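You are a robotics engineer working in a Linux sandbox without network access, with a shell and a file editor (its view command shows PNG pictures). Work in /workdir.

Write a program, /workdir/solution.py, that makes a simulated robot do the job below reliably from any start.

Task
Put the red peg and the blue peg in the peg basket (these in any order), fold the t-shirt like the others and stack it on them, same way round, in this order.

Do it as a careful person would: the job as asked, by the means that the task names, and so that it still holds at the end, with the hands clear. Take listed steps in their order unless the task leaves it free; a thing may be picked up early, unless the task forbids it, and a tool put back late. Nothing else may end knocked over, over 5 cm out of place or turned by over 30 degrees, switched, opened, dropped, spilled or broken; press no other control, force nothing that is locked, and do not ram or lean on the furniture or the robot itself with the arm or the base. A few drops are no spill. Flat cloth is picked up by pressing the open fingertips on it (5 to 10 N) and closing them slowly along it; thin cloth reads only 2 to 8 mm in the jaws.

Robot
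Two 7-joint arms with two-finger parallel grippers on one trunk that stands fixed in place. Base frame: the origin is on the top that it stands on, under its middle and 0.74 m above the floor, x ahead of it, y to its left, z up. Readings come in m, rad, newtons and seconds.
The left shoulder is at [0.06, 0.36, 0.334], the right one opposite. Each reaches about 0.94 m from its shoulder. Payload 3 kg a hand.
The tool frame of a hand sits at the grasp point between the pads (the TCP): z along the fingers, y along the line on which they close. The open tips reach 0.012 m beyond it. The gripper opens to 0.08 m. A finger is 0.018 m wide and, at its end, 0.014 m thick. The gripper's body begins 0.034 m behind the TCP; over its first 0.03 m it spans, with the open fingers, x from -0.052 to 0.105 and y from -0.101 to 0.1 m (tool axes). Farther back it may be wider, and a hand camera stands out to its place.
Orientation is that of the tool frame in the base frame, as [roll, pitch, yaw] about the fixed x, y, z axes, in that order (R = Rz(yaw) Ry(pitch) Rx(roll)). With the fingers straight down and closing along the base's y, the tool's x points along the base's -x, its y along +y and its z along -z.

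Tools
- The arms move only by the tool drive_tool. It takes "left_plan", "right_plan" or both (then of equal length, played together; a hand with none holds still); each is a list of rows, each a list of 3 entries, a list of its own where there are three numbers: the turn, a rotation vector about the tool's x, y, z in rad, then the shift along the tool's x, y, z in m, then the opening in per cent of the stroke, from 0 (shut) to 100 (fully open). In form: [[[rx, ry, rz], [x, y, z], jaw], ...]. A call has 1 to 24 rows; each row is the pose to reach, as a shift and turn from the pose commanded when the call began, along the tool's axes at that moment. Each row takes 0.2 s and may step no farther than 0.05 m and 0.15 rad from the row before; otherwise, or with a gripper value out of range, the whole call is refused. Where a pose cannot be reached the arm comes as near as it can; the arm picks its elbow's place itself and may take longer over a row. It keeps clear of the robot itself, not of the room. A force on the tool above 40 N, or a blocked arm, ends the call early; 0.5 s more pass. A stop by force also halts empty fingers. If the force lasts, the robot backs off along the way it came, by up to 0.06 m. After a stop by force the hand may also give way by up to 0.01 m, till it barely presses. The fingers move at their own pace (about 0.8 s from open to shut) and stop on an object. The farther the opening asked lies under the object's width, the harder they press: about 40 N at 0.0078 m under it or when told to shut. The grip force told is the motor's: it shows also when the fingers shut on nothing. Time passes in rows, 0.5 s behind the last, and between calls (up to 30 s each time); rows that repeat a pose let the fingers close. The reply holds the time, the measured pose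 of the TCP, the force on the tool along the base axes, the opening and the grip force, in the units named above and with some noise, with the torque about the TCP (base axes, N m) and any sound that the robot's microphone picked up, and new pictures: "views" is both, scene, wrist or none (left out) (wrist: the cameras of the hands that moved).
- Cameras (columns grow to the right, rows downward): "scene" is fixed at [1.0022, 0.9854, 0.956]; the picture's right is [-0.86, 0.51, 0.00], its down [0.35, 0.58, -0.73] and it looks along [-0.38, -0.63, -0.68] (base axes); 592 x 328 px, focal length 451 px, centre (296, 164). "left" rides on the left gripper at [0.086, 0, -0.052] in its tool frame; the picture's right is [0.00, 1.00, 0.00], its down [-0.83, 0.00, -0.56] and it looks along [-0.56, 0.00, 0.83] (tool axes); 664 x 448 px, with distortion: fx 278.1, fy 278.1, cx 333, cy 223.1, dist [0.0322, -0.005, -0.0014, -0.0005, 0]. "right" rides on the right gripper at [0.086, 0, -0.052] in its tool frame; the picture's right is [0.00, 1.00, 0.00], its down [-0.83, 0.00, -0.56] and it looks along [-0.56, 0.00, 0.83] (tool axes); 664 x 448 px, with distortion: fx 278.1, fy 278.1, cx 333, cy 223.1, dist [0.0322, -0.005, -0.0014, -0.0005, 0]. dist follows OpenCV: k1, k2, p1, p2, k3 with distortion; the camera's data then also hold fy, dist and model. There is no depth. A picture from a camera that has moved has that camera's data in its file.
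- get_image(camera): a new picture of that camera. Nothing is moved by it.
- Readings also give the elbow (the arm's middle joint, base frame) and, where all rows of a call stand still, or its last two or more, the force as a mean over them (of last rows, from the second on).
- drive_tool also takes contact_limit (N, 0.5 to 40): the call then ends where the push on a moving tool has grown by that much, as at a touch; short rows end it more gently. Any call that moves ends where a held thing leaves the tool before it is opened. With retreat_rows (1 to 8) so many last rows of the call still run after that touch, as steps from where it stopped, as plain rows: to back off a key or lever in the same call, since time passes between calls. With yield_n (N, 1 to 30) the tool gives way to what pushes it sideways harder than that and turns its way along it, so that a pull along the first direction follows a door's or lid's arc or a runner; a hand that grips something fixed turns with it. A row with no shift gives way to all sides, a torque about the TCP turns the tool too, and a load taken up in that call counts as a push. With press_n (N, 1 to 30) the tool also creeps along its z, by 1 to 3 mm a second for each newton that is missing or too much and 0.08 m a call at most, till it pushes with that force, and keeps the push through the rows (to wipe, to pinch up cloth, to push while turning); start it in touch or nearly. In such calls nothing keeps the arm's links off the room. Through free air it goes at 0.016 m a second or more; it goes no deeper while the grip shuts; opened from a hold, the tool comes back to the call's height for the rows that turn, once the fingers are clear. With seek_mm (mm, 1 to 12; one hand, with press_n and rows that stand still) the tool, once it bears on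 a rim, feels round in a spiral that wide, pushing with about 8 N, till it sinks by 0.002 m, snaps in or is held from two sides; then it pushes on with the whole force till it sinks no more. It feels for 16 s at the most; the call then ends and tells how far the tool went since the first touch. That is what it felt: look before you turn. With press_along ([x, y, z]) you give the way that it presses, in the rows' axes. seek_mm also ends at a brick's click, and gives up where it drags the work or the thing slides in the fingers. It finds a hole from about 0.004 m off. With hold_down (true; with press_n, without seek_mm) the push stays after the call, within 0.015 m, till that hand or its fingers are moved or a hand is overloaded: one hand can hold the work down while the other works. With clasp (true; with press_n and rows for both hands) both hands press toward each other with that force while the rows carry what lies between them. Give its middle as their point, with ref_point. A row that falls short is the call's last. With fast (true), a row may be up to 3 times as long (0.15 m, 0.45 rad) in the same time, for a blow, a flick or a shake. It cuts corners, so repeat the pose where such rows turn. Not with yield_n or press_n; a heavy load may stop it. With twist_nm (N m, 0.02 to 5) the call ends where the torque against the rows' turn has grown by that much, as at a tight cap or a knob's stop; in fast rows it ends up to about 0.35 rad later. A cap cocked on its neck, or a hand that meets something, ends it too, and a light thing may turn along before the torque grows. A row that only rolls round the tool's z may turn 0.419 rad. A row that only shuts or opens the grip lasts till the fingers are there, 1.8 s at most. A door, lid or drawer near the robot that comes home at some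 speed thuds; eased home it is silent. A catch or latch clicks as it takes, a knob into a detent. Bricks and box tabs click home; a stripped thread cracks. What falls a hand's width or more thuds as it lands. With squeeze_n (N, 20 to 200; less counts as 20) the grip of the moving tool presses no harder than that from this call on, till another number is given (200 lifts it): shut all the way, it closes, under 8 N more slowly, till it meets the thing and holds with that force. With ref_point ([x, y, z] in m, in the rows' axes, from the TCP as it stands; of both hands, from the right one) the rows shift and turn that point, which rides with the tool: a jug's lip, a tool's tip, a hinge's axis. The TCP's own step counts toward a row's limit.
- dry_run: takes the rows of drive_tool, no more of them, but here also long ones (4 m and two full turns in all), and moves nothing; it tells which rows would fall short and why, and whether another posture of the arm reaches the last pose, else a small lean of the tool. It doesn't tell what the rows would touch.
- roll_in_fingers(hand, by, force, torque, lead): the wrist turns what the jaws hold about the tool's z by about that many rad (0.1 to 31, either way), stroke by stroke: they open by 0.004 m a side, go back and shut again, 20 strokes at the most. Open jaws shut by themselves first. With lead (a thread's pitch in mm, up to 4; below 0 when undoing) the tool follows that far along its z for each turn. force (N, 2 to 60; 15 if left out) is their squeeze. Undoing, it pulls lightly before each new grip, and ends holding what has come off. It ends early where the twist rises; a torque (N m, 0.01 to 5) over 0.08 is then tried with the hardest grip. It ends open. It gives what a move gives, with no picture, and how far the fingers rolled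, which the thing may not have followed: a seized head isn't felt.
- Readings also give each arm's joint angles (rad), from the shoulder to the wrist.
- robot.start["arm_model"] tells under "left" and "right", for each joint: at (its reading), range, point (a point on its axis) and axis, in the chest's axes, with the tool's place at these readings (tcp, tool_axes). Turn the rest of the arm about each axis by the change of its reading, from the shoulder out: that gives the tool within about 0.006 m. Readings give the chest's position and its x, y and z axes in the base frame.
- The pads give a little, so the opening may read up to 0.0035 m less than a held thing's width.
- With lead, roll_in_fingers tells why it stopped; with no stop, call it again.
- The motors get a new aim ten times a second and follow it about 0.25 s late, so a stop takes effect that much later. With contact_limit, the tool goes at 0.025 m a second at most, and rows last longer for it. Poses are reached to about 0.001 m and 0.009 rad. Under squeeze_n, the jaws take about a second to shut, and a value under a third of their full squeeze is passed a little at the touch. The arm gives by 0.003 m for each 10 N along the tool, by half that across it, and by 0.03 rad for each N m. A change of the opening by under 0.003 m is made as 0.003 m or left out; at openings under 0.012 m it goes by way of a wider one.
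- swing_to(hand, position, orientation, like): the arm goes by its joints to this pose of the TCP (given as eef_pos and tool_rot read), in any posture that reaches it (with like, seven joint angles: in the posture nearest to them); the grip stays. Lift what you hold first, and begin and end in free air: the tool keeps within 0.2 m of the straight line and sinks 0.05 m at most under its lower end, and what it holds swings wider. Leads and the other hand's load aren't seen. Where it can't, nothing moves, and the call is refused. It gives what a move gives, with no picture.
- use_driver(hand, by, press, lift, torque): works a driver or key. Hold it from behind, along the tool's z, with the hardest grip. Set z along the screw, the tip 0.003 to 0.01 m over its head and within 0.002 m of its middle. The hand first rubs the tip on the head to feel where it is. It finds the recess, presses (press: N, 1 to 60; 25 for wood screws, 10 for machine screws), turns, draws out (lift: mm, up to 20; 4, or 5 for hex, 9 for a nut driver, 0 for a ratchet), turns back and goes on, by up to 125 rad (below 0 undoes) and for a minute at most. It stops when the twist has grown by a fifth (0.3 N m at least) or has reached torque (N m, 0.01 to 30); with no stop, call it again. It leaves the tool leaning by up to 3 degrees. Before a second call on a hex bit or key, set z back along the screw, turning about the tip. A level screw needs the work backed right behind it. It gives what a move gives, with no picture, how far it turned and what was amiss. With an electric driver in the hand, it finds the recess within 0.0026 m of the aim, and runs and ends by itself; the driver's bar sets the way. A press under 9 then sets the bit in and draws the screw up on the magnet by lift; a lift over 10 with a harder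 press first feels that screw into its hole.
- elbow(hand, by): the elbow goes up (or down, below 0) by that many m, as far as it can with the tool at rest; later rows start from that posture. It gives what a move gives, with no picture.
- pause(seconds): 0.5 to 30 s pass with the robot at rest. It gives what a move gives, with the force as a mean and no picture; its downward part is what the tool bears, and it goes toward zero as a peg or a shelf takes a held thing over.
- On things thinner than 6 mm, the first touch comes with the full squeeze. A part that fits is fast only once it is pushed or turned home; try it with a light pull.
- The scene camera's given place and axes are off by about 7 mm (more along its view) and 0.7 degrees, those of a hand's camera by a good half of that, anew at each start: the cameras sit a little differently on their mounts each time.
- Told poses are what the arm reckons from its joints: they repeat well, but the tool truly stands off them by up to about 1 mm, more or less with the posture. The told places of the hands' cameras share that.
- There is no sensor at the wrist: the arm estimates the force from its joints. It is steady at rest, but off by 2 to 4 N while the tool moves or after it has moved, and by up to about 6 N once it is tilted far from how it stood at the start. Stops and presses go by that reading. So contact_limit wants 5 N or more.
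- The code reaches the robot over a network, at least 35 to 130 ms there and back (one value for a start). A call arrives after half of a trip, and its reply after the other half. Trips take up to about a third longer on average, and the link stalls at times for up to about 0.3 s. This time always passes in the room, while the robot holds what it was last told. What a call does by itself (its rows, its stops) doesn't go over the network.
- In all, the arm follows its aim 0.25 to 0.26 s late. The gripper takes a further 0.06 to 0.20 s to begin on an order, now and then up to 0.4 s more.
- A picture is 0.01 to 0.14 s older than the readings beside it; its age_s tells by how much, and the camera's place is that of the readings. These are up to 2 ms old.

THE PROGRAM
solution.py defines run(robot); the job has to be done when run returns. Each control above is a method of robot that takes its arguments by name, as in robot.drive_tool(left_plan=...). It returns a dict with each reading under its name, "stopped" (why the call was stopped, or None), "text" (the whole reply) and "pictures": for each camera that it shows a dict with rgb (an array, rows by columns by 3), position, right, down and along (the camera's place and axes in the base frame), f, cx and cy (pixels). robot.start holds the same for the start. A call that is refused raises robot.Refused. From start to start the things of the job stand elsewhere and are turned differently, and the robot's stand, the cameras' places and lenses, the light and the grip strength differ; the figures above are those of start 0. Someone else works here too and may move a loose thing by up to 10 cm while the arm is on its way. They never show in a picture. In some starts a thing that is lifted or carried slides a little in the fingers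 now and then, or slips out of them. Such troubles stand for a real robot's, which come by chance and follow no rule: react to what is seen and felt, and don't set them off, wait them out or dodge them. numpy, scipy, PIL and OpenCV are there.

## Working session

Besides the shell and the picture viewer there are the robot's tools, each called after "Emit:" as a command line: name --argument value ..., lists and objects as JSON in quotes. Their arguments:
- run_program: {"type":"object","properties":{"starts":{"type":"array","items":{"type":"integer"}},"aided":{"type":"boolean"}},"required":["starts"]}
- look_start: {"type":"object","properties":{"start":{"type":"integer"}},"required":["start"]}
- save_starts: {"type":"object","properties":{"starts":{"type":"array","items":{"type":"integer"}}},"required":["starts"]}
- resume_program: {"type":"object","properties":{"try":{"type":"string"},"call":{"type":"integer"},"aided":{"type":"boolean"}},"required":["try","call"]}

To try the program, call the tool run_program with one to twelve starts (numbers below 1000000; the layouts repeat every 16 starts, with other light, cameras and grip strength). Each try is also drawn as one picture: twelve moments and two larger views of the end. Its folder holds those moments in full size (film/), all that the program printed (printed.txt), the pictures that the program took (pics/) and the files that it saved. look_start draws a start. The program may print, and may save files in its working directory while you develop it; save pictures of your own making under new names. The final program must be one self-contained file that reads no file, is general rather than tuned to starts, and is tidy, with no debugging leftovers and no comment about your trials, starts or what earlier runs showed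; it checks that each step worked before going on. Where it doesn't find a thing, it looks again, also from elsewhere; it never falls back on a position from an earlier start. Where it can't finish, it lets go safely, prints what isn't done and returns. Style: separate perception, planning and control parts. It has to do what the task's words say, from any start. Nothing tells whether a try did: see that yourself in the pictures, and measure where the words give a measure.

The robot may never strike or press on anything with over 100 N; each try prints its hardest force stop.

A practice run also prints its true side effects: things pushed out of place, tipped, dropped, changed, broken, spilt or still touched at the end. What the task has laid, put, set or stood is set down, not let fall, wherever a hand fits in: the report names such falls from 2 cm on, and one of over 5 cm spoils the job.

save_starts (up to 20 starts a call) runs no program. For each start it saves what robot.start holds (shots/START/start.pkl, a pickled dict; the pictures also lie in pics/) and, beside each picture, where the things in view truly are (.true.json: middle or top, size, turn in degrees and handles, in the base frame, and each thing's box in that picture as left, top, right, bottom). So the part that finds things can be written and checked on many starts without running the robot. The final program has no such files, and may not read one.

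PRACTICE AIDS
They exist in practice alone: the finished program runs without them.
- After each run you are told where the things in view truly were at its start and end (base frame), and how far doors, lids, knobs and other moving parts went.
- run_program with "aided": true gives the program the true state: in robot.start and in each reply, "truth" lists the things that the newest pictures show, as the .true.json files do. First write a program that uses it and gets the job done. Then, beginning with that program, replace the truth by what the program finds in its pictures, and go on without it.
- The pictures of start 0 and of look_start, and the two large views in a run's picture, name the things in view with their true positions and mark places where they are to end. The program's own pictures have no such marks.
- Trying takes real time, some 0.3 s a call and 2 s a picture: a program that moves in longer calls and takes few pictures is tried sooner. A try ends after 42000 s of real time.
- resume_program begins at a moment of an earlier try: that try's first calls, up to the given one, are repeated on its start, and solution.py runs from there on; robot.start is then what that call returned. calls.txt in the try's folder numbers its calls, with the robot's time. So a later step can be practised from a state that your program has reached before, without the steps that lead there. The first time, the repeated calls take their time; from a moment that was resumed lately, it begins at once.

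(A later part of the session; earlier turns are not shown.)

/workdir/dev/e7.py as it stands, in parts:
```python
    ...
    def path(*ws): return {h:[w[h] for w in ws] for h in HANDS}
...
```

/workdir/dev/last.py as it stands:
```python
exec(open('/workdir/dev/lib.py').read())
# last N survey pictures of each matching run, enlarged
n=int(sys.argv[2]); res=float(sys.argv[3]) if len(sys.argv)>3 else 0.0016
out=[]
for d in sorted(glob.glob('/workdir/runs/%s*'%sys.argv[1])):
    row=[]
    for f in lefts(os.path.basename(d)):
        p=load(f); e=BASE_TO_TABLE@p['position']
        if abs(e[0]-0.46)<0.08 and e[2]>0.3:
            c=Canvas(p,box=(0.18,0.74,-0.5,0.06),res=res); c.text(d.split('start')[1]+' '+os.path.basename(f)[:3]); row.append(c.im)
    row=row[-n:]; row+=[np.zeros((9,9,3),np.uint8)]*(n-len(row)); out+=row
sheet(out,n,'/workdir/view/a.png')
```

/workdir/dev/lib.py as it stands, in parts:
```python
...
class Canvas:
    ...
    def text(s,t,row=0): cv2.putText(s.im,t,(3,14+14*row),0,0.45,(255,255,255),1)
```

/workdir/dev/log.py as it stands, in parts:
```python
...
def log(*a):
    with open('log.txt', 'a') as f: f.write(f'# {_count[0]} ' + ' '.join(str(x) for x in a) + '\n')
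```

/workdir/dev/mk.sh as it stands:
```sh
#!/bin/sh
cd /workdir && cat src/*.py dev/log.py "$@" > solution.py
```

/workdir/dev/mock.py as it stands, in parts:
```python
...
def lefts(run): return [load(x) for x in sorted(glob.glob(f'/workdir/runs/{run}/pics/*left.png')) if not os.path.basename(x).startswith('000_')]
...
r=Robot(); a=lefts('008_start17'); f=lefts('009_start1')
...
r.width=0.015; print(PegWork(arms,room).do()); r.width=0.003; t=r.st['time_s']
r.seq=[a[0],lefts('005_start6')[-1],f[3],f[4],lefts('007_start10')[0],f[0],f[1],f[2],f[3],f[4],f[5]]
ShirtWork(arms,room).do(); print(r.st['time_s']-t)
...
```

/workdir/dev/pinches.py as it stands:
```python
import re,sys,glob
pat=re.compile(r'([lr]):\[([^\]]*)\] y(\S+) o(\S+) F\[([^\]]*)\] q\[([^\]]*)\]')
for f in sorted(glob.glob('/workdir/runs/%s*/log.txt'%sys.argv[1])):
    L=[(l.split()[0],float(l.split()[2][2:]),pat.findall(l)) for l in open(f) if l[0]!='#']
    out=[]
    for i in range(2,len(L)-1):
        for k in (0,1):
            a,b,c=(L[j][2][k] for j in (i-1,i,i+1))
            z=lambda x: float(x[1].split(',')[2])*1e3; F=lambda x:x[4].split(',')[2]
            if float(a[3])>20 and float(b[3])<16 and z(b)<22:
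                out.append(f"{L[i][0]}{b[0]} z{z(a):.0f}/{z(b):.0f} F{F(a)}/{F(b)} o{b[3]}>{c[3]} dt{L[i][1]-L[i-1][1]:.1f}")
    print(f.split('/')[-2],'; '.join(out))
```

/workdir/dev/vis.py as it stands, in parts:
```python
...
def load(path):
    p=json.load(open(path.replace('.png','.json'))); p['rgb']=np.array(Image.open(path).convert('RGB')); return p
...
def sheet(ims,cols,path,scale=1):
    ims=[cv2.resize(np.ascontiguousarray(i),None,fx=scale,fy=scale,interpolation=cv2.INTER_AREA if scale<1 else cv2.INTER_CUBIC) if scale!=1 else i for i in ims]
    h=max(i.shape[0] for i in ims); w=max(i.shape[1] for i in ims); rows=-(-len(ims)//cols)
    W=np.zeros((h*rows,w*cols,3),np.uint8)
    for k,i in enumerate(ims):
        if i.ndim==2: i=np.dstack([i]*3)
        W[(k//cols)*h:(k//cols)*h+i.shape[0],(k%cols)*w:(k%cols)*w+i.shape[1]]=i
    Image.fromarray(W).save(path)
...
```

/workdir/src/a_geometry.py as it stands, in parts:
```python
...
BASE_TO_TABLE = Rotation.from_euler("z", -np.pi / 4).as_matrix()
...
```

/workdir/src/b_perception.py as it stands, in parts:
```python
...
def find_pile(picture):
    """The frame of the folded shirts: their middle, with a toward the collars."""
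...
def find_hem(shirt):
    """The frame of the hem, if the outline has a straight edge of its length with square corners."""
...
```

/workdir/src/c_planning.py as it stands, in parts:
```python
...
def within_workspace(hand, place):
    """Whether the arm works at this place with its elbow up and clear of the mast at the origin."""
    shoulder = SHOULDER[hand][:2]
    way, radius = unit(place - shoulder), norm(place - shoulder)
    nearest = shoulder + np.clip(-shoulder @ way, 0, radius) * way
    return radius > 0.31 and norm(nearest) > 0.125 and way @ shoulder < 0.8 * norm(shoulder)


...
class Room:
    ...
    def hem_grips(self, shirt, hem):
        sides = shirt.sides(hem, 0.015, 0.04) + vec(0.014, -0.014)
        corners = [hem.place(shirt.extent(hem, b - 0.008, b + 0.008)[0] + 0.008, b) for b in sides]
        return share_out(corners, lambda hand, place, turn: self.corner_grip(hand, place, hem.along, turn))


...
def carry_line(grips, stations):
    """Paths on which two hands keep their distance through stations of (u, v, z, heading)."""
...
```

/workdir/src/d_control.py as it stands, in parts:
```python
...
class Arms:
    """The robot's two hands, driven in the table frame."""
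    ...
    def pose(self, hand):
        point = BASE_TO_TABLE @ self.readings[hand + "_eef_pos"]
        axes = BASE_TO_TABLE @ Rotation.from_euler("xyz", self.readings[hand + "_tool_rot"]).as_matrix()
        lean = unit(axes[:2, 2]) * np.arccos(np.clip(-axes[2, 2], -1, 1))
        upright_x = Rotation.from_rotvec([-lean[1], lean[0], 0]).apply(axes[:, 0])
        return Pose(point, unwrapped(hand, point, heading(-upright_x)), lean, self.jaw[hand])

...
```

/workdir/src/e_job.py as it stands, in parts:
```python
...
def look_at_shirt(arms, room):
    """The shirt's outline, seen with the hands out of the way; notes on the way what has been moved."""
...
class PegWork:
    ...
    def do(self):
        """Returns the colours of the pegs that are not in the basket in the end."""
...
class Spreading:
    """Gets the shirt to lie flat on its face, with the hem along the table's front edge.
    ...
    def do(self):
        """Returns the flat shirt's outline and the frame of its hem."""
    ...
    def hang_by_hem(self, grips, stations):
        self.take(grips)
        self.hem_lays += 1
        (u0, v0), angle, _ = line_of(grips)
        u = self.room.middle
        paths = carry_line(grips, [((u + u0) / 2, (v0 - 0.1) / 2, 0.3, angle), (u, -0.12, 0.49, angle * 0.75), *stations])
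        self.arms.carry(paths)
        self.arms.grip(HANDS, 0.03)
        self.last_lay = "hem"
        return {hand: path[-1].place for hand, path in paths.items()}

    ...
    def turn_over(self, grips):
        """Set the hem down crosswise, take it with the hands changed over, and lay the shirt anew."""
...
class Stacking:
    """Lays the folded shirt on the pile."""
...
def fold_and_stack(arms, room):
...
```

```bash
cd /workdir; sed -i 's/ and norm(nearest) > 0.125 and way @ shoulder < 0.8 \* norm(shoulder)/ and norm(nearest) > 0.125/' src/c_planning.py; sh dev/mk.sh
python - <<'E'
s=open('/workdir/dev/mock.py').read()
i=s.index("r.seq=[a[0],lefts('005_start6')")
s=s[:i]+'''def surveys(run): return [p for p in lefts(run) if abs((BASE_TO_TABLE@p['position'])[0]-0.46)<0.02 and p['position'][2]>0.5][1:]
_pic=Arms.picture
def picture(self):
    z=self.pose('left').point
    if abs(z[0]-0.46)<0.03 or z[0]>0.3: return _pic(self)
    return pile_pic
Arms.picture=picture
for run,extra in (('012_start33',surveys('012_start37')[-1:]+f[-1:]),('012_start32',[]),('012_start41',[])):
    pile_pic=lefts(run)[1]; room.pile=find_pile(pile_pic)
    r.seq=surveys(run)[:11]+extra; n=[0]; os.remove('log.txt')
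    try: print(run,fold_and_stack(arms,room), r.st['time_s']-t)
    except Exception: traceback.print_exc()
    os.system('grep "^#" log.txt | head -26 | cut -c1-170')
r.seq=[f[-1]]; Stacking(arms,room).do(look_at_shirt(arms,room)); os.system('grep "^#" log.txt | tail -1')
sp=Spreading(arms,room); r.seq=[surveys('012_start33')[4]]; sh=look_at_shirt(arms,room); sp.turn_over(room.hem_grips(sh,find_hem(sh))); os.system('tail -16 log.txt | sed "s/F\\[[^|]*r:/r:/; s/F\\[.*//"')
'''
open('/workdir/dev/mock.py','w').write(s)
E
time python dev/mock.py 2>&1 | grep -v '^setback' | tail -110
```

```text
/workdir/dev/mock.py:50: SyntaxWarning: invalid escape sequence '\['
  sp=Spreading(arms,room); r.seq=[surveys('012_start33')[4]]; sh=look_at_shirt(arms,room); sp.turn_over(room.hem_grips(sh,find_hem(sh))); os.system('tail -16 log.txt | sed "s/F\[[^|]*r:/r:/; s/F\[.*//"')
# 131 look None 0 0 0
# 131 misfit None area 0.025 length 0.231 None
# 137 look heap 0 0 0
# 137 misfit 0.312 area 0.049 length 0.341 None
# 147 look line 1 0 0
# 147 misfit 0.193 area 0.065 length 0.48 None
# 157 look diagonal 1 0 0
# 157 misfit 0.191 area 0.117 length 0.485 [ 0.49839115 -0.13137602]
# 167 look sleeves 1 0 0
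# 167 misfit 0.05 area 0.127 length 0.554 None
# 167 placed False Frame(origin=array([ 0.50975573, -0.34945677]), angle=np.float64(1.6032033395970195)) uneven 0.111
# 177 look hem 1 1 0
# 177 misfit 0.043 area 0.164 length 0.543 None
# 177 placed True Frame(origin=array([ 0.46201249, -0.44480332]), angle=np.float64(1.588423596817277)) uneven 0.001
# 177 flat
# 177 edges [[-0.173, 0.175], [-0.181, 0.168], [-0.22, 0.218]]
# 177 side 1 left [0.337 0.218] -1.55 [ 0.06 -0.15] [-0.188 -0.003]
# 177 side 1 right [0.024 0.176] 0.02 [0.45 0.01] [-0.107 -0.002]
# 186 edges [[-0.171, 0.096], [-0.176, 0.102], [-0.216, 0.11]]
# 186 edges [[-0.171, 0.096], [-0.176, 0.102], [-0.216, 0.11]]
# 186 side -1 left [ 0.325 -0.214] -1.93 [-0.05 -0.14] [0.179 0.003]
# 186 side -1 right [ 0.024 -0.17 ] 1.59 [-0.  0.] [0.1   0.002]
# 195 edges [[-0.092, 0.048], [-0.126, 0.05], [-0.148, 0.054]]
# 195 side -1 left [ 0.325 -0.146] -1.55 [0. 0.] [0.045 0.001]
# 207 edges [[0.0, 0.0], [-0.133, 0.057], [0.0, 0.0]]
# 207 setback a side is not folded where it should be
# 209 look None 0 0 0
# 209 misfit None area 0.027 length 0.24 None
# 215 look heap 0 0 0
# 215 misfit 0.177 area 0.049 length 0.373 None
# 225 look line 1 0 0
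# 225 misfit 0.211 area 0.052 length 0.465 None
# 235 look line 2 0 0
# 235 misfit 0.386 area 0.045 length 0.504 None
# 245 look diagonal 2 0 0
# 245 misfit 0.252 area 0.064 length 0.52 None
# 255 look sleeves 2 0 0
# 255 misfit 0.097 area 0.151 length 0.544 None
# 255 placed False Frame(origin=array([ 0.24805616, -0.14131398]), angle=np.float64(-0.12462823093886177)) uneven 0.023
# 265 look diagonal 2 0 0
# 265 misfit 0.095 area 0.151 length 0.543 None
# 265 placed False Frame(origin=array([ 0.24791182, -0.14183142]), angle=np.float64(-0.12269929150323522)) uneven 0.023
# 275 look sleeves 2 0 0
# 275 misfit 0.096 area 0.151 length 0.542 None
# 275 placed False Frame(origin=array([ 0.24827796, -0.1413291 ]), angle=np.float64(-0.1251699431435358)) uneven 0.023
# 285 look diagonal 2 0 0
# 285 misfit 0.096 area 0.151 length 0.542 None
# 285 placed False Frame(origin=array([ 0.24827796, -0.1413291 ]), angle=np.float64(-0.1251699431435358)) uneven 0.023
# 295 look sleeves 2 0 0
# 295 misfit 0.096 area 0.151 length 0.542 None
# 295 placed False Frame(origin=array([ 0.24827796, -0.1413291 ]), angle=np.float64(-0.1251699431435358)) uneven 0.023
# 305 look diagonal 2 0 0
# 445 look None 0 0 0
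# 445 misfit None area 0.027 length 0.222 None
# 451 look heap 0 0 0
# 451 misfit 0.247 area 0.047 length 0.316 None
# 461 look line 1 0 0
# 461 misfit 0.475 area 0.032 length 0.257 None
# 471 look line 2 0 0
# 471 misfit 0.475 area 0.03 length 0.255 None
# 481 look line 3 0 0
# 481 misfit None area 0.025 length 0.21 None
# 491 look line 4 0 0
# 491 misfit None area 0.023 length 0.223 None
# 501 look line 5 0 0
# 501 misfit None area 0.025 length 0.231 None
# 511 look line 6 0 0
# 511 misfit 0.19 area 0.065 length 0.466 None
# 521 look diagonal 6 0 0
# 521 misfit 0.212 area 0.062 length 0.488 None
# 531 look sleeves 6 0 0
# 531 misfit 0.253 area 0.09 length 0.501 None
# 541 look diagonal 6 0 0
# 541 misfit 0.181 area 0.09 length 0.501 None
# 551 look sleeves 6 0 0
# 551 misfit 0.181 area 0.09 length 0.501 None
# 561 look diagonal 6 0 0
# 561 misfit 0.181 area 0.09 length 0.501 None
Room(pile=Frame(origin=array([ 0.10288223, -0.27240184]), angle=np.float64(1.798068430272414)), basket=array([ 0.76503368, -0.18438498]))
['red', 'blue']
012_start33 False 140.79999999999967
012_start32 False 578.8000000000001
012_start41 False 1040.8000000000043
Traceback (most recent call last):
  File "/workdir/dev/mock.py", line 49, in <module>
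    r.seq=[f[-1]]; Stacking(arms,room).do(look_at_shirt(arms,room)); os.system('grep "^#" log.txt | tail -1')
                   ~~~~~~~~~~~~~~~~~~~~~~^^^^^^^^^^^^^^^^^^^^^^^^^^
  File "<string>", line 1143, in do
  File "<string>", line 730, in pinch
Setback: the cloth is out of reach
real	0m12.850s
user	0m12.173s
sys	0m1.143s
```

```bash
cd /workdir; sed -i "s/^r.seq=\[f\[-1\]\]; Stacking(arms,room).do(look_at_shirt(arms,room));/r.seq=[f[-1]]; b=look_at_shirt(arms,room); b.places+=vec(0.46,-0.17)-b.centre; b.border+=vec(0.46,-0.17)-b.centre; print(b.centre,b.box(vec(0,1))); Stacking(arms,room).do(b);/; s/os.system('tail -16 log.txt | sed.*/os.system('tail -14 log.txt | cut -c1-200')/" dev/mock.py; python dev/mock.py 2>&1 | grep -v '^setback' | grep -v '^# [0-9]* [lmpesf]' | sed 's/F\[[^|]* r:/r:/; s/F\[.*//' | tail -22
```

```text
702 drive_tool t=1214.0 l:[0.664,-0.328,0.012] y0.03 o45.0 r:[0.354,-0.338,0.013] y0.03 o45.0 
703 drive_tool t=1214.7 l:[0.664,-0.328,0.012] y0.03 o3.0 r:[0.354,-0.338,0.013] y0.03 o3.0 
704 drive_tool t=1218.0 l:[0.633,-0.134,0.462] y-0.05 o3.0 r:[0.324,-0.12,0.462] y-0.05 o3.0 
705 drive_tool t=1221.3 l:[0.56,-0.38,0.022] y-0.79 o3.0 r:[0.34,-0.16,0.022] y-0.79 o3.0 
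706 drive_tool t=1222.0 l:[0.56,-0.38,0.022] y-0.79 o30.0 r:[0.34,-0.16,0.022] y-0.79 o30.0 
707 drive_tool t=1225.3 l:[0.52,-0.14,0.2] y-1.79 o80.0 r:[0.32,-0.4,0.2] y0.59 o80.0 
708 drive_tool t=1229.4 l:[0.34,-0.16,0.043] y-0.79 o45.0 r:[0.56,-0.38,0.043] y2.36 o45.0 
709 drive_tool t=1230.5 l:[0.34,-0.16,0.024] y-0.79 o45.0 r:[0.56,-0.38,0.024] y2.36 o45.0 
710 drive_tool t=1231.4 l:[0.34,-0.16,0.018] y-0.79 o45.0 r:[0.56,-0.38,0.018] y2.36 o45.0 
711 drive_tool t=1232.1 l:[0.34,-0.16,0.012] y-0.79 o45.0 r:[0.56,-0.38,0.012] y2.36 o45.0 
712 drive_tool t=1232.8 l:[0.34,-0.16,0.012] y-0.79 o3.0 r:[0.56,-0.38,0.012] y2.36 o3.0 
713 drive_tool t=1237.9 l:[0.574,0.046,0.495] y-2.32 o3.0 r:[0.366,-0.179,0.495] y0.82 o3.0 
714 drive_tool t=1243.0 l:[0.625,-0.423,0.025] y-3.14 o3.0 r:[0.315,-0.423,0.025] y0.00 o3.0 
715 drive_tool t=1243.7 l:[0.625,-0.423,0.025] y-3.14 o30.0 r:[0.315,-0.423,0.025] y0.00 o30.0 
Room(pile=Frame(origin=array([ 0.10288223, -0.27240184]), angle=np.float64(1.798068430272414)), basket=array([ 0.76503368, -0.18438498]))
['red', 'blue']
012_start33 False 140.79999999999967
012_start32 False 578.8000000000001
012_start41 False 1040.8000000000043
[ 0.13278589 -0.41156529] (Frame(origin=array([ 0.46294394, -0.17248188]), angle=np.float64(1.6896366780016177)), np.float64(0.05668261307855792), np.float64(0.20209733149524678))
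```

```bash
cd /workdir; python - <<'E'
p='src/e_job.py'; s=open(p).read()
s=s.replace('''        paths = carry_line(grips, [((u + u0) / 2, (v0 - 0.1) / 2, 0.3, angle), (u, -0.12, 0.49, angle * 0.75), *stations])
''','''        v = -0.12 - 0.06 * abs(angle)
        paths = carry_line(grips, [((u + u0) / 2, (v + v0) / 2, 0.3, angle), (u, v, 0.49, 0.6 * angle), *stations])
''')
open(p,'w').write(s)
E
sh dev/mk.sh; python dev/mock.py 2>&1 | grep -c Traceback
```

```text
0
```

Emit:
run_program --starts '[35,36,43,44]'

```text
start 35: the program ran to its end; ended at 287 s after 138 calls; force stops 0; side effects: none; picture: runs/013_start35/film.png
truly, at the start (base frame, m): red peg middle [0.767, 0.295, 0.018], turned 53.0 degrees; peg basket top [0.663, 0.398, 0.015], turned -123.0 degrees; blue peg middle [0.8, 0.346, 0.018], turned 62.0 degrees; yellow t-shirt middle [0.473, 0.121, 0.035], its own corners (two of the hem, then the upper outer ends) [[0.419, 0.181, 0.002], [0.486, 0.141, 0.001], [0.415, 0.04, 0.001], [0.482, 0.216, 0.003]], the middle of its top edge [0.5, 0.019, 0.002], 17% lying open; peg basket middle [0.663, 0.398, 0.033], turned -123.0 degrees; peg board middle [0.72, 0.361, 0.005], turned 57.0 degrees
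truly, at the end (base frame, m): red peg middle [0.669, 0.407, 0.023], turned 57.0 degrees; peg basket top [0.661, 0.397, 0.015], turned -122.0 degrees; blue peg middle [0.654, 0.387, 0.023], turned 55.0 degrees; yellow t-shirt middle [0.207, -0.125, 0.066], its own corners (two of the hem, then the upper outer ends) [[0.144, -0.048, 0.059], [0.228, -0.037, 0.053], [0.255, -0.002, 0.013], [0.065, -0.073, 0.017]], the middle of its top edge [0.177, -0.075, 0.056], 29% lying open; folded yellow t-shirt middle [0.209, -0.16, 0.041], turned 22.0 degrees

start 36: the program ran to its end; ended at 736 s after 311 calls; force stops 1, the hardest at 54 N; side effects: none; picture: runs/013_start36/film.png
truly, at the start (base frame, m): red peg middle [0.826, 0.315, 0.018], turned 58.0 degrees; peg basket top [0.713, 0.407, 0.015], turned -118.0 degrees; blue peg middle [0.854, 0.368, 0.018], turned 67.0 degrees; yellow t-shirt middle [0.446, 0.119, 0.035], its own corners (two of the hem, then the upper outer ends) [[0.5, 0.059, 0.002], [0.434, 0.1, 0.001], [0.504, 0.201, 0.001], [0.438, 0.025, 0.003]], the middle of its top edge [0.419, 0.221, 0.002], 17% lying open; peg basket middle [0.713, 0.407, 0.033], turned -118.0 degrees; peg board middle [0.773, 0.376, 0.005], turned 62.0 degrees
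truly, at the end (base frame, m): red peg middle [0.717, 0.418, 0.023], turned 60.0 degrees; peg basket top [0.713, 0.409, 0.015], turned -118.0 degrees; blue peg middle [0.854, 0.368, 0.018], turned 67.0 degrees; yellow t-shirt middle [0.406, 0.242, 0.009], its own corners (two of the hem, then the upper outer ends) [[0.478, 0.509, 0.002], [0.501, 0.23, 0.002], [0.139, 0.178, 0.015], [0.627, 0.19, 0.006]], the middle of its top edge [0.372, 0.076, 0.002], 55% lying open; folded yellow t-shirt middle [0.234, -0.152, 0.041], turned 46.0 degrees; folded yellow t-shirt middle [0.224, -0.149, 0.02], turned 44.0 degrees; shirt board middle [0.228, -0.15, 0.005], turned 45.0 degrees
setback: the left hand fell short of its goal
setback: the left hand fell short of its goal
setback: the left hand fell short of its goal
setback: the left hand fell short of its goal
setback: the left hand fell short of its goal
setback: the left hand fell short of its goal
setback: the left hand fell short of its goal
setback: the left hand fell short of its goal
setback: the shirt could not be spread out
Not done: the blue peg is not in the basket.
Not done: the t-shirt does not lie neatly folded on the pile.

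start 43: the program ran to its end; ended at 339 s after 149 calls; force stops 0; side effects: none; picture: runs/013_start43/film.png
truly, at the start (base frame, m): red peg middle [0.762, 0.33, 0.018], turned 55.0 degrees; peg basket top [0.654, 0.427, 0.015], turned -120.0 degrees; blue peg middle [0.792, 0.382, 0.018], turned 64.0 degrees; yellow t-shirt middle [0.473, 0.121, 0.035], its own corners (two of the hem, then the upper outer ends) [[0.419, 0.181, 0.002], [0.486, 0.141, 0.001], [0.415, 0.04, 0.001], [0.482, 0.216, 0.003]], the middle of its top edge [0.5, 0.019, 0.002], 17% lying open; peg basket middle [0.654, 0.427, 0.033], turned -120.0 degrees; folded yellow t-shirt middle [0.275, -0.106, 0.041], turned 24.0 degrees; peg board middle [0.712, 0.393, 0.005], turned 60.0 degrees; folded yellow t-shirt middle [0.266, -0.101, 0.02], turned 22.0 degrees
truly, at the end (base frame, m): red peg middle [0.658, 0.443, 0.023], turned 57.0 degrees; peg basket top [0.651, 0.433, 0.015], turned -121.0 degrees; blue peg middle [0.645, 0.422, 0.023], turned 54.0 degrees; yellow t-shirt middle [0.265, -0.074, 0.072], its own corners (two of the hem, then the upper outer ends) [[0.23, 0.024, 0.05], [0.283, -0.028, 0.053], [0.241, 0.009, 0.052], [0.126, -0.029, 0.032]], the middle of its top edge [0.225, -0.008, 0.053], 24% lying open; folded yellow t-shirt middle [0.275, -0.106, 0.041], turned 24.0 degrees; folded yellow t-shirt middle [0.266, -0.101, 0.02], turned 22.0 degrees; shirt board middle [0.27, -0.103, 0.005], turned 23.0 degrees

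start 44: the program ran to its end; ended at 290 s after 138 calls; force stops 0; side effects: none; picture: runs/013_start44/film.png
truly, at the start (base frame, m): red peg middle [0.786, 0.327, 0.018], turned 41.0 degrees; peg basket top [0.705, 0.448, 0.015], turned -134.0 degrees; blue peg middle [0.828, 0.37, 0.018], turned 50.0 degrees; yellow t-shirt middle [0.458, 0.105, 0.037], its own corners (two of the hem, then the upper outer ends) [[0.419, 0.048, 0.002], [0.429, 0.1, 0.002], [0.529, 0.189, 0.001], [0.493, 0.05, 0.005]], the middle of its top edge [0.487, 0.124, 0.058], 17% lying open; peg basket middle [0.705, 0.448, 0.033], turned -134.0 degrees
truly, at the end (base frame, m): red peg middle [0.714, 0.456, 0.023], turned 43.0 degrees; peg basket top [0.705, 0.45, 0.015], turned -135.0 degrees; blue peg middle [0.698, 0.442, 0.023], turned 43.0 degrees; yellow t-shirt middle [0.226, -0.102, 0.07], its own corners (two of the hem, then the upper outer ends) [[0.149, -0.059, 0.052], [0.24, -0.04, 0.06], [0.201, 0.019, 0.023], [0.097, -0.082, 0.018]], the middle of its top edge [0.184, -0.07, 0.053], 25% lying open; folded yellow t-shirt middle [0.247, -0.127, 0.041], turned 39.0 degrees; folded yellow t-shirt middle [0.241, -0.119, 0.02], turned 37.0 degrees
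```

```bash
cd /workdir; for s in 35 43 44; do echo == $s; grep '^#' runs/013_start$s/log.txt | grep -v ' side \| look \|mount' | cut -c1-170 | sed 's/np.float64//g; s/Frame(origin=array//'; done; python dev/pinches.py 013_start[34][534]
```

```text
== 35
# 12 Room(pile=([ 0.03835067, -0.25854975]), angle=(1.1043243539496146)), basket=array([ 0.7506974 , -0.18730139]))
# 42 misfit None area 0.026 length 0.232 None
# 48 misfit 0.38 area 0.04 length 0.264 None
# 58 misfit 0.204 area 0.066 length 0.494 [ 0.57432266 -0.08238909]
# 69 misfit 0.189 area 0.11 length 0.494 [ 0.4040232  -0.15587629]
# 79 misfit 0.05 area 0.122 length 0.526 None
# 79 placed False ([ 0.42283078, -0.35138327]), angle=(1.5291467904024039)) uneven 0.118
# 89 misfit 0.047 area 0.155 length 0.529 None
# 89 placed True ([ 0.4507721, -0.4457442]), angle=(1.551985775391473)) uneven 0.008
# 89 flat
# 89 edges [[-0.168, 0.17], [-0.175, 0.167], [-0.203, 0.201]]
# 98 edges [[-0.168, 0.084], [-0.171, 0.103], [-0.197, 0.107]]
# 98 edges [[-0.168, 0.084], [-0.171, 0.103], [-0.197, 0.107]]
# 108 edges [[-0.108, 0.081], [-0.117, 0.096], [-0.117, 0.101]]
# 119 bundle (([ 0.44809657, -0.19873661]), angle=(1.5399758298155186)), (0.2599576040379358), (0.23105341446843075)) 0.90
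# 134 stacked None
== 43
# 12 Room(pile=([ 0.12008227, -0.26915658]), angle=(1.177759156795787)), basket=array([ 0.76436684, -0.16091336]))
# 42 misfit None area 0.027 length 0.232 None
# 48 misfit 0.395 area 0.04 length 0.26 None
# 58 misfit 0.249 area 0.048 length 0.446 None
# 69 misfit 0.291 area 0.053 length 0.511 None
# 79 misfit 0.227 area 0.093 length 0.505 None
# 89 misfit 0.048 area 0.125 length 0.539 None
# 89 placed False ([ 0.47664765, -0.3569036 ]), angle=(1.5393666732710596)) uneven 0.11
# 99 misfit 0.042 area 0.164 length 0.549 None
# 99 placed True ([ 0.4650227 , -0.44602016]), angle=(1.570965660042944)) uneven -0.001
# 99 flat
# 99 edges [[-0.171, 0.172], [-0.181, 0.167], [-0.243, 0.209]]
# 109 edges [[-0.17, 0.077], [-0.179, 0.091], [-0.243, 0.091]]
# 109 edges [[-0.17, 0.077], [-0.179, 0.091], [-0.243, 0.091]]
# 119 edges [[-0.113, 0.077], [-0.116, 0.091], [-0.123, 0.093]]
# 130 bundle (([ 0.45301646, -0.19020747]), angle=(1.5102641399559946)), (0.23679196442364875), (0.22437674637760174)) 0.9
# 145 stacked (array([0.0193067, 0.004974 ]), (0.020221356728961276))
== 44
# 12 Room(pile=([ 0.0835245 , -0.26228046]), angle=(1.4601394534990684)), basket=array([ 0.81496719, -0.18226769]))
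# 42 misfit None area 0.026 length 0.22 None
# 48 misfit 0.194 area 0.048 length 0.393 None
# 58 misfit 0.284 area 0.052 length 0.51 None
# 69 misfit 0.188 area 0.078 length 0.525 None
# 79 misfit 0.065 area 0.119 length 0.531 None
# 79 placed False ([ 0.46895133, -0.34953318]), angle=(1.60591162568387)) uneven 0.127
# 89 misfit 0.05 area 0.16 length 0.528 None
# 89 placed True ([ 0.44717923, -0.45593046]), angle=(1.5915329279868073)) uneven 0.012
# 89 flat
# 89 edges [[-0.17, 0.17], [-0.173, 0.169], [-0.216, 0.203]]
# 98 edges [[-0.17, 0.08], [-0.173, 0.103], [-0.216, 0.108]]
# 98 edges [[-0.17, 0.08], [-0.173, 0.103], [-0.216, 0.108]]
# 108 edges [[-0.114, 0.08], [-0.113, 0.099], [-0.113, 0.106]]
# 119 bundle (([ 0.43032119, -0.20212865]), angle=(1.5290893599114925)), (0.24953735108620367), (0.22412445366375366)) 0.9
# 134 stacked None
013_start35 53l z15/15 F6/7 o5.1>4.6 dt5.5; 63l z13/13 F0/0 o4.4>4.4 dt5.5; 63r z14/14 F4/3 o6.9>6.7 dt5.5; 74l z14/15 F4/5 o4.1>4.1 dt5.5; 74r z16/16 F9/8 o4.4>4.4 dt5.5; 84l z14/14 F6/5 o3.9>3.9 dt1.1; 84r z15/16 F8/8 o3.9>3.9 dt1.1; 94l z19/20 F13/14 o3.5>3.2 dt1.9; 94r z18/18 F4/4 o3.0>3.0 dt1.9; 103l z16/16 F9/10 o3.0>3.0 dt1.1; 103r z16/16 F5/6 o2.8>2.8 dt1.1; 113l z20/20 F17/18 o2.5>2.3 dt1.2; 113r z18/18 F14/12 o1.6>1.6 dt1.2; 127l z16/16 F11/9 o3.2>3.2 dt1.4
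013_start43 53l z19/17 F17/12 o5.2>4.8 dt2.0; 63l z14/14 F10/6 o4.8>4.8 dt2.8; 74l z13/13 F4/4 o4.2>4.2 dt5.6; 74r z13/13 F2/1 o3.6>3.6 dt5.6; 84l z15/15 F11/8 o5.2>4.8 dt5.6; 84r z13/13 F1/4 o4.8>4.8 dt5.6; 94l z15/15 F7/6 o3.6>3.4 dt1.4; 94r z16/16 F8/9 o4.2>4.2 dt1.4; 104r z18/19 F10/10 o4.2>4.0 dt5.6; 114l z16/16 F9/11 o2.2>2.2 dt1.2; 114r z16/16 F11/9 o2.6>2.4 dt1.2; 124l z19/19 F18/19 o4.8>4.2 dt1.5; 124r z17/17 F12/13 o2.8>2.8 dt1.5; 138l z16/16 F11/12 o3.6>3.4 dt1.4
013_start44 53l z14/14 F6/6 o7.5>4.3 dt5.6; 63l z13/12 F0/0 o3.5>3.5 dt2.6; 63r z15/15 F7/8 o4.0>4.0 dt2.6; 74l z16/16 F7/8 o6.5>6.0 dt5.6; 74r z13/12 F1/1 o3.5>3.5 dt5.6; 84l z15/15 F6/7 o4.5>4.5 dt2.4; 84r z14/14 F4/6 o4.0>4.0 dt2.4; 94l z17/17 F12/12 o3.5>3.5 dt2.0; 94r z16/15 F4/5 o4.0>4.0 dt2.0; 103r z16/15 F6/6 o2.2>2.2 dt1.2; 113l z19/19 F17/17 o4.0>3.7 dt1.2; 113r z16/16 F9/10 o3.5>3.5 dt1.2; 127l z16/16 F11/10 o3.7>3.5 dt1.2
```

View /workdir/runs/013_start44/film.png

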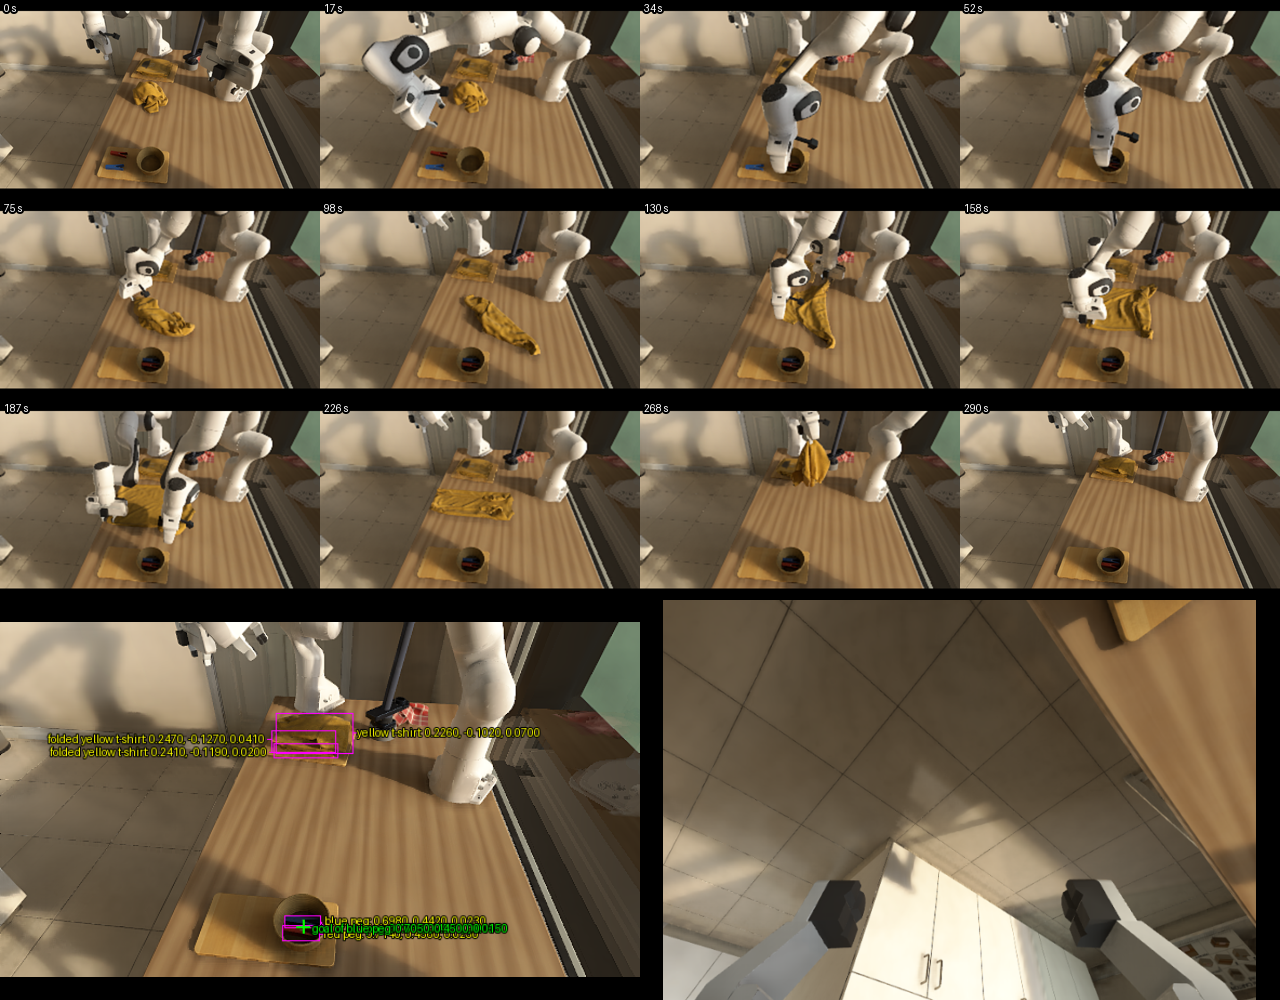

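```bash
cd /workdir; cat > dev/ends.py <<'E'
exec(open('/workdir/dev/lib.py').read())
# per run: flat, far, near, bundle (survey pics) + last top view of the pile
res=float(sys.argv[2]) if len(sys.argv)>2 else 0.0018
out=[]
for d in sorted(glob.glob('/workdir/runs/%s*'%sys.argv[1])):
    row=[];top=None
    for f in lefts(os.path.basename(d)):
        p=load(f); e=BASE_TO_TABLE@p['position']
        if abs(e[0]-0.46)<0.02 and e[2]>0.5:
            c=Canvas(p,box=(0.2,0.7,-0.48,0.04),res=res); c.text(d.split('start')[1]+' '+os.path.basename(f)[:3]); row.append(c.im)
        elif e[0]<0.25 and e[2]>0.35: top=(p,e)
    row=row[-4:]
    if top:
        p,e=top; c=Canvas(p,box=(e[0]-0.2,e[0]+0.16,e[1]-0.18,e[1]+0.19),res=res*0.72,z=0.06); row.append(c.im)
    row+=[np.zeros((9,9,3),np.uint8)]*(5-len(row)); out+=row
sheet(out,5,'/workdir/view/a.png')
E
python dev/ends.py '013_start[34][345]' 0.0018; cp view/a.png view/b.png; python - <<'E'
exec(open('/workdir/dev/lib.py').read())
from PIL import Image
ims=[]
for s in (35,43,44):
    d=f'runs/013_start{s}/pics/'
    sc=sorted(glob.glob(d+'*scene.png'))[-1]; L=sorted(glob.glob(d+'*left.png'))
    a=Image.open(sc).convert('RGB').crop((200,0,400,200)).resize((448,448),Image.LANCZOS)
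    ims+=[np.array(a),np.array(Image.open(L[-2]).convert('RGB').crop((150,20,510,380)).resize((448,448),Image.LANCZOS)),np.array(Image.open(L[-1]).convert('RGB').crop((100,0,548,448)))]
sheet(ims,3,'view/c.png',0.85)
E
```

```text
(no output)
```

View /workdir/view/b.png

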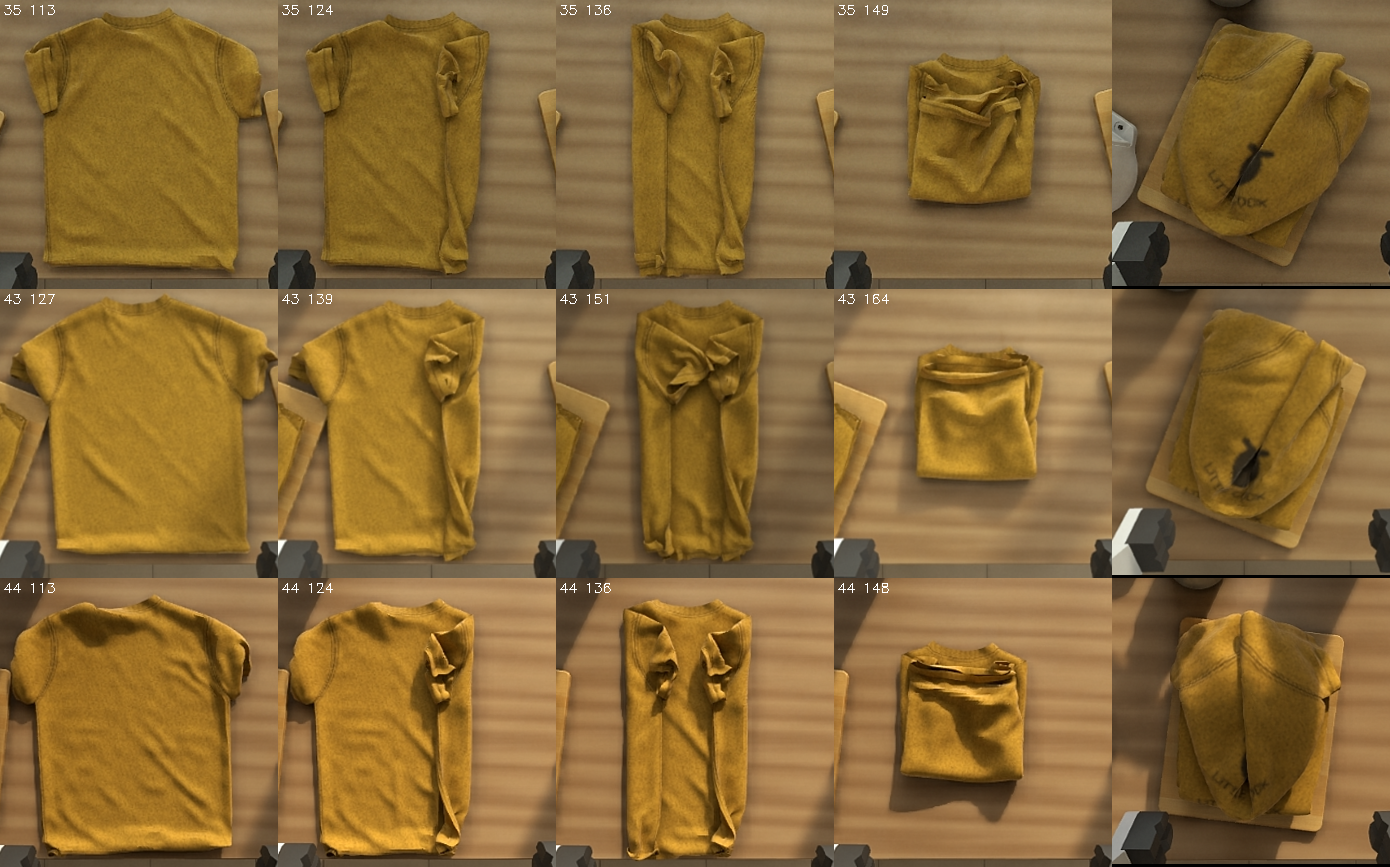

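View /workdir/view/c.png

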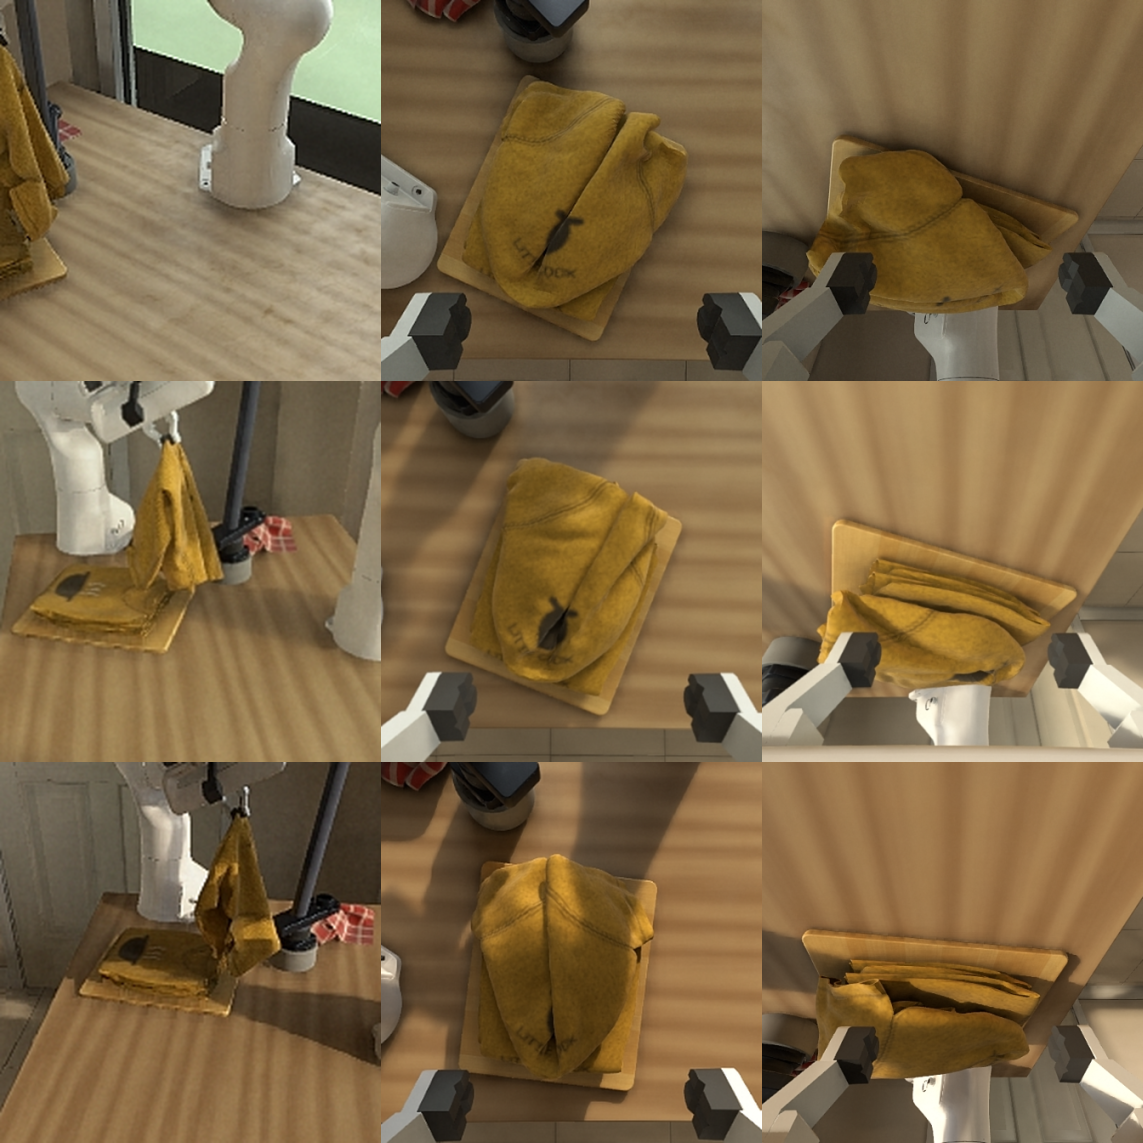

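```bash
cd /workdir; sed -n 45,85p dev/e7.py; ls runs/009_start1/pics | grep -v json | tr '\n' ' '; python - <<'E'
exec(open('/workdir/dev/lib.py').read())
from PIL import Image
out=[]
for s in (1,2,5,8):
    L=lefts(f'009_start{s}')
    for f in L[-3:]:
        c=Canvas(load(f),box=(0.2,0.72,-0.48,0.04),res=0.002); c.text(f'{s} '+os.path.basename(f)[:3]); out.append(c.im)
    sc=sorted(glob.glob(f'runs/009_start{s}/pics/*scene.png'))[-1]
    out.append(np.array(Image.open(sc).convert('RGB').crop((190,20,400,230)).resize((260,260),Image.LANCZOS)))
sheet(out,4,'view/a.png')
E
```

```text
    release(b,HANDS)
    pic=survey(b); t=b.shirt(); print(t['own_corners'],t['neck'],t['lies_open'],'call',b.n)
    H=sorted([np.array(c[:2]) for c in t['own_corners'][:2]],key=lambda c:-c[1])
    o=(H[0]+H[1])/2; A=unit(np.array(t['neck'][:2])-o); B=-perp(A)
    P=cloth_points(pic,near=o+0.25*A); pa=(P-o)@A; pb=(P-o)@B
    F=0.103
    for side in (1,-1):
        k=(pa>0.33)&(pa<0.36); bs=np.percentile(side*pb[k],99.5)-0.008
        k=(pa>0.02)&(pa<0.04); bh=np.percentile(side*pb[k],99.5)-0.008
        spec={'left':(0.345,bs),'right':(0.012,bh)}; print('side',side,np.round([bs,bh],3))
        phi=heading(B); G={}; rows={}
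        for h,(ga,gb) in spec.items():
            xy=o+ga*A+side*gb*B; ex=0.; ph=phi
            if var==1 and not (h=='right' and side>0): ex=-0.3*side
            if var==2 and not (h=='right' and side>0): ph=phi-np.pi/2
            if var==2 and h=='left' and side>0: ph=phi-np.pi/2
            G[h]=g=grasp_pose(h,xy,ph,0.036,ex); r=gb-F; rows[h]=[]
            for th in np.linspace(0,np.pi,9)[1:]:
                p=at(o+ga*A+side*(F+r*np.cos(th))*B,0.014+0.012*th/np.pi+0.75*r*np.sin(th))
                lean=g.lean+(0.3*side*B-g.lean)*th/np.pi if var==1 else g.lean
                rows[h].append(Pose(p,g.phi,lean,0.))
        pinch(b,G,press); b.move(rows); release(b,HANDS); survey(b)
    phi=heading(B); G={'left':grasp_pose('left',o+0.006*A+0.085*B,phi+np.pi,0.05),'right':grasp_pose('right',o+0.006*A-0.085*B,phi,0.05)}
    pinch(b,G,press,0.002); rows={}
    for h,g in G.items():
        rows[h]=[Pose(at(g.p[:2]+A*0.22*(1-np.cos(th)),0.016+0.02*th/np.pi+0.17*np.sin(th)),g.phi,g.lean*0,0.) for th in np.linspace(0,np.pi,15)[1:]]
    b.move(rows); release(b,HANDS); pic=survey(b); print('folded at call',b.n)
    pile=[x for x in b.things() if x['name'].startswith('folded')]
    P=cloth_points(pic,near=o+0.33*A); pa=(P-o)@A; pb=(P-o)@B
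    a0=np.percentile(pa[abs(pb)<0.03],0.5); mid=np.mean(np.percentile(pb[pa<a0+0.08],[1,99])); print('bundle',np.round([a0,pa.max(),*np.percentile(pb,[0.5,99.5])],3))
    if not pile:
        b.move({'left':camera_pose(at(uv(0.15,-0.25),0.5),-0.785)}); b.look('left'); pile=[x for x in b.things() if x['name'].startswith('folded')]
    pile=max(pile,key=lambda x:x['centre'][2]); c=np.array(pile['centre'][:2]); D=direction(np.radians(pile['yaw']+90))
    g=grasp_pose('left',o+(a0+0.012)*A+mid*B,heading(B),0.065)
    pinch(b,{'left':g},press,0.004)
    ph=unwrap('left',c,heading(-perp(D))-np.pi); print('phi',g.phi,ph)
    b.move({'left':[Pose(at(g.p[:2]+0.08*A,0.16),g.phi,jaw=0),Pose(at(g.p[:2]+0.18*A,0.33),g.phi,jaw=0),Pose(at(c+0.13*D,0.33),ph,jaw=0)]},views='scene')
    b.move({'left':[Pose(at(c+0.13*D,0.28),ph,jaw=0),Pose(at(c-0.06*D,0.12),ph,jaw=0),Pose(at(c-0.115*D,0.072),ph,jaw=0)]},step=0.03,views='scene')
    release(b,['left'],0.06)
    b.move({'left':camera_pose(at(c,0.42),-0.785)}); b.look('left')
    t=b.shirt(); print(t['corners'],t['top_z'],round(time.time()-t0))
000_left.png 000_right.png 000_scene.png 006_scene.png 018_left.png 030_left.png 041_left.png 052_left.png 063_left.png 069_scene.png 070_scene.png 074_left.png 
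```

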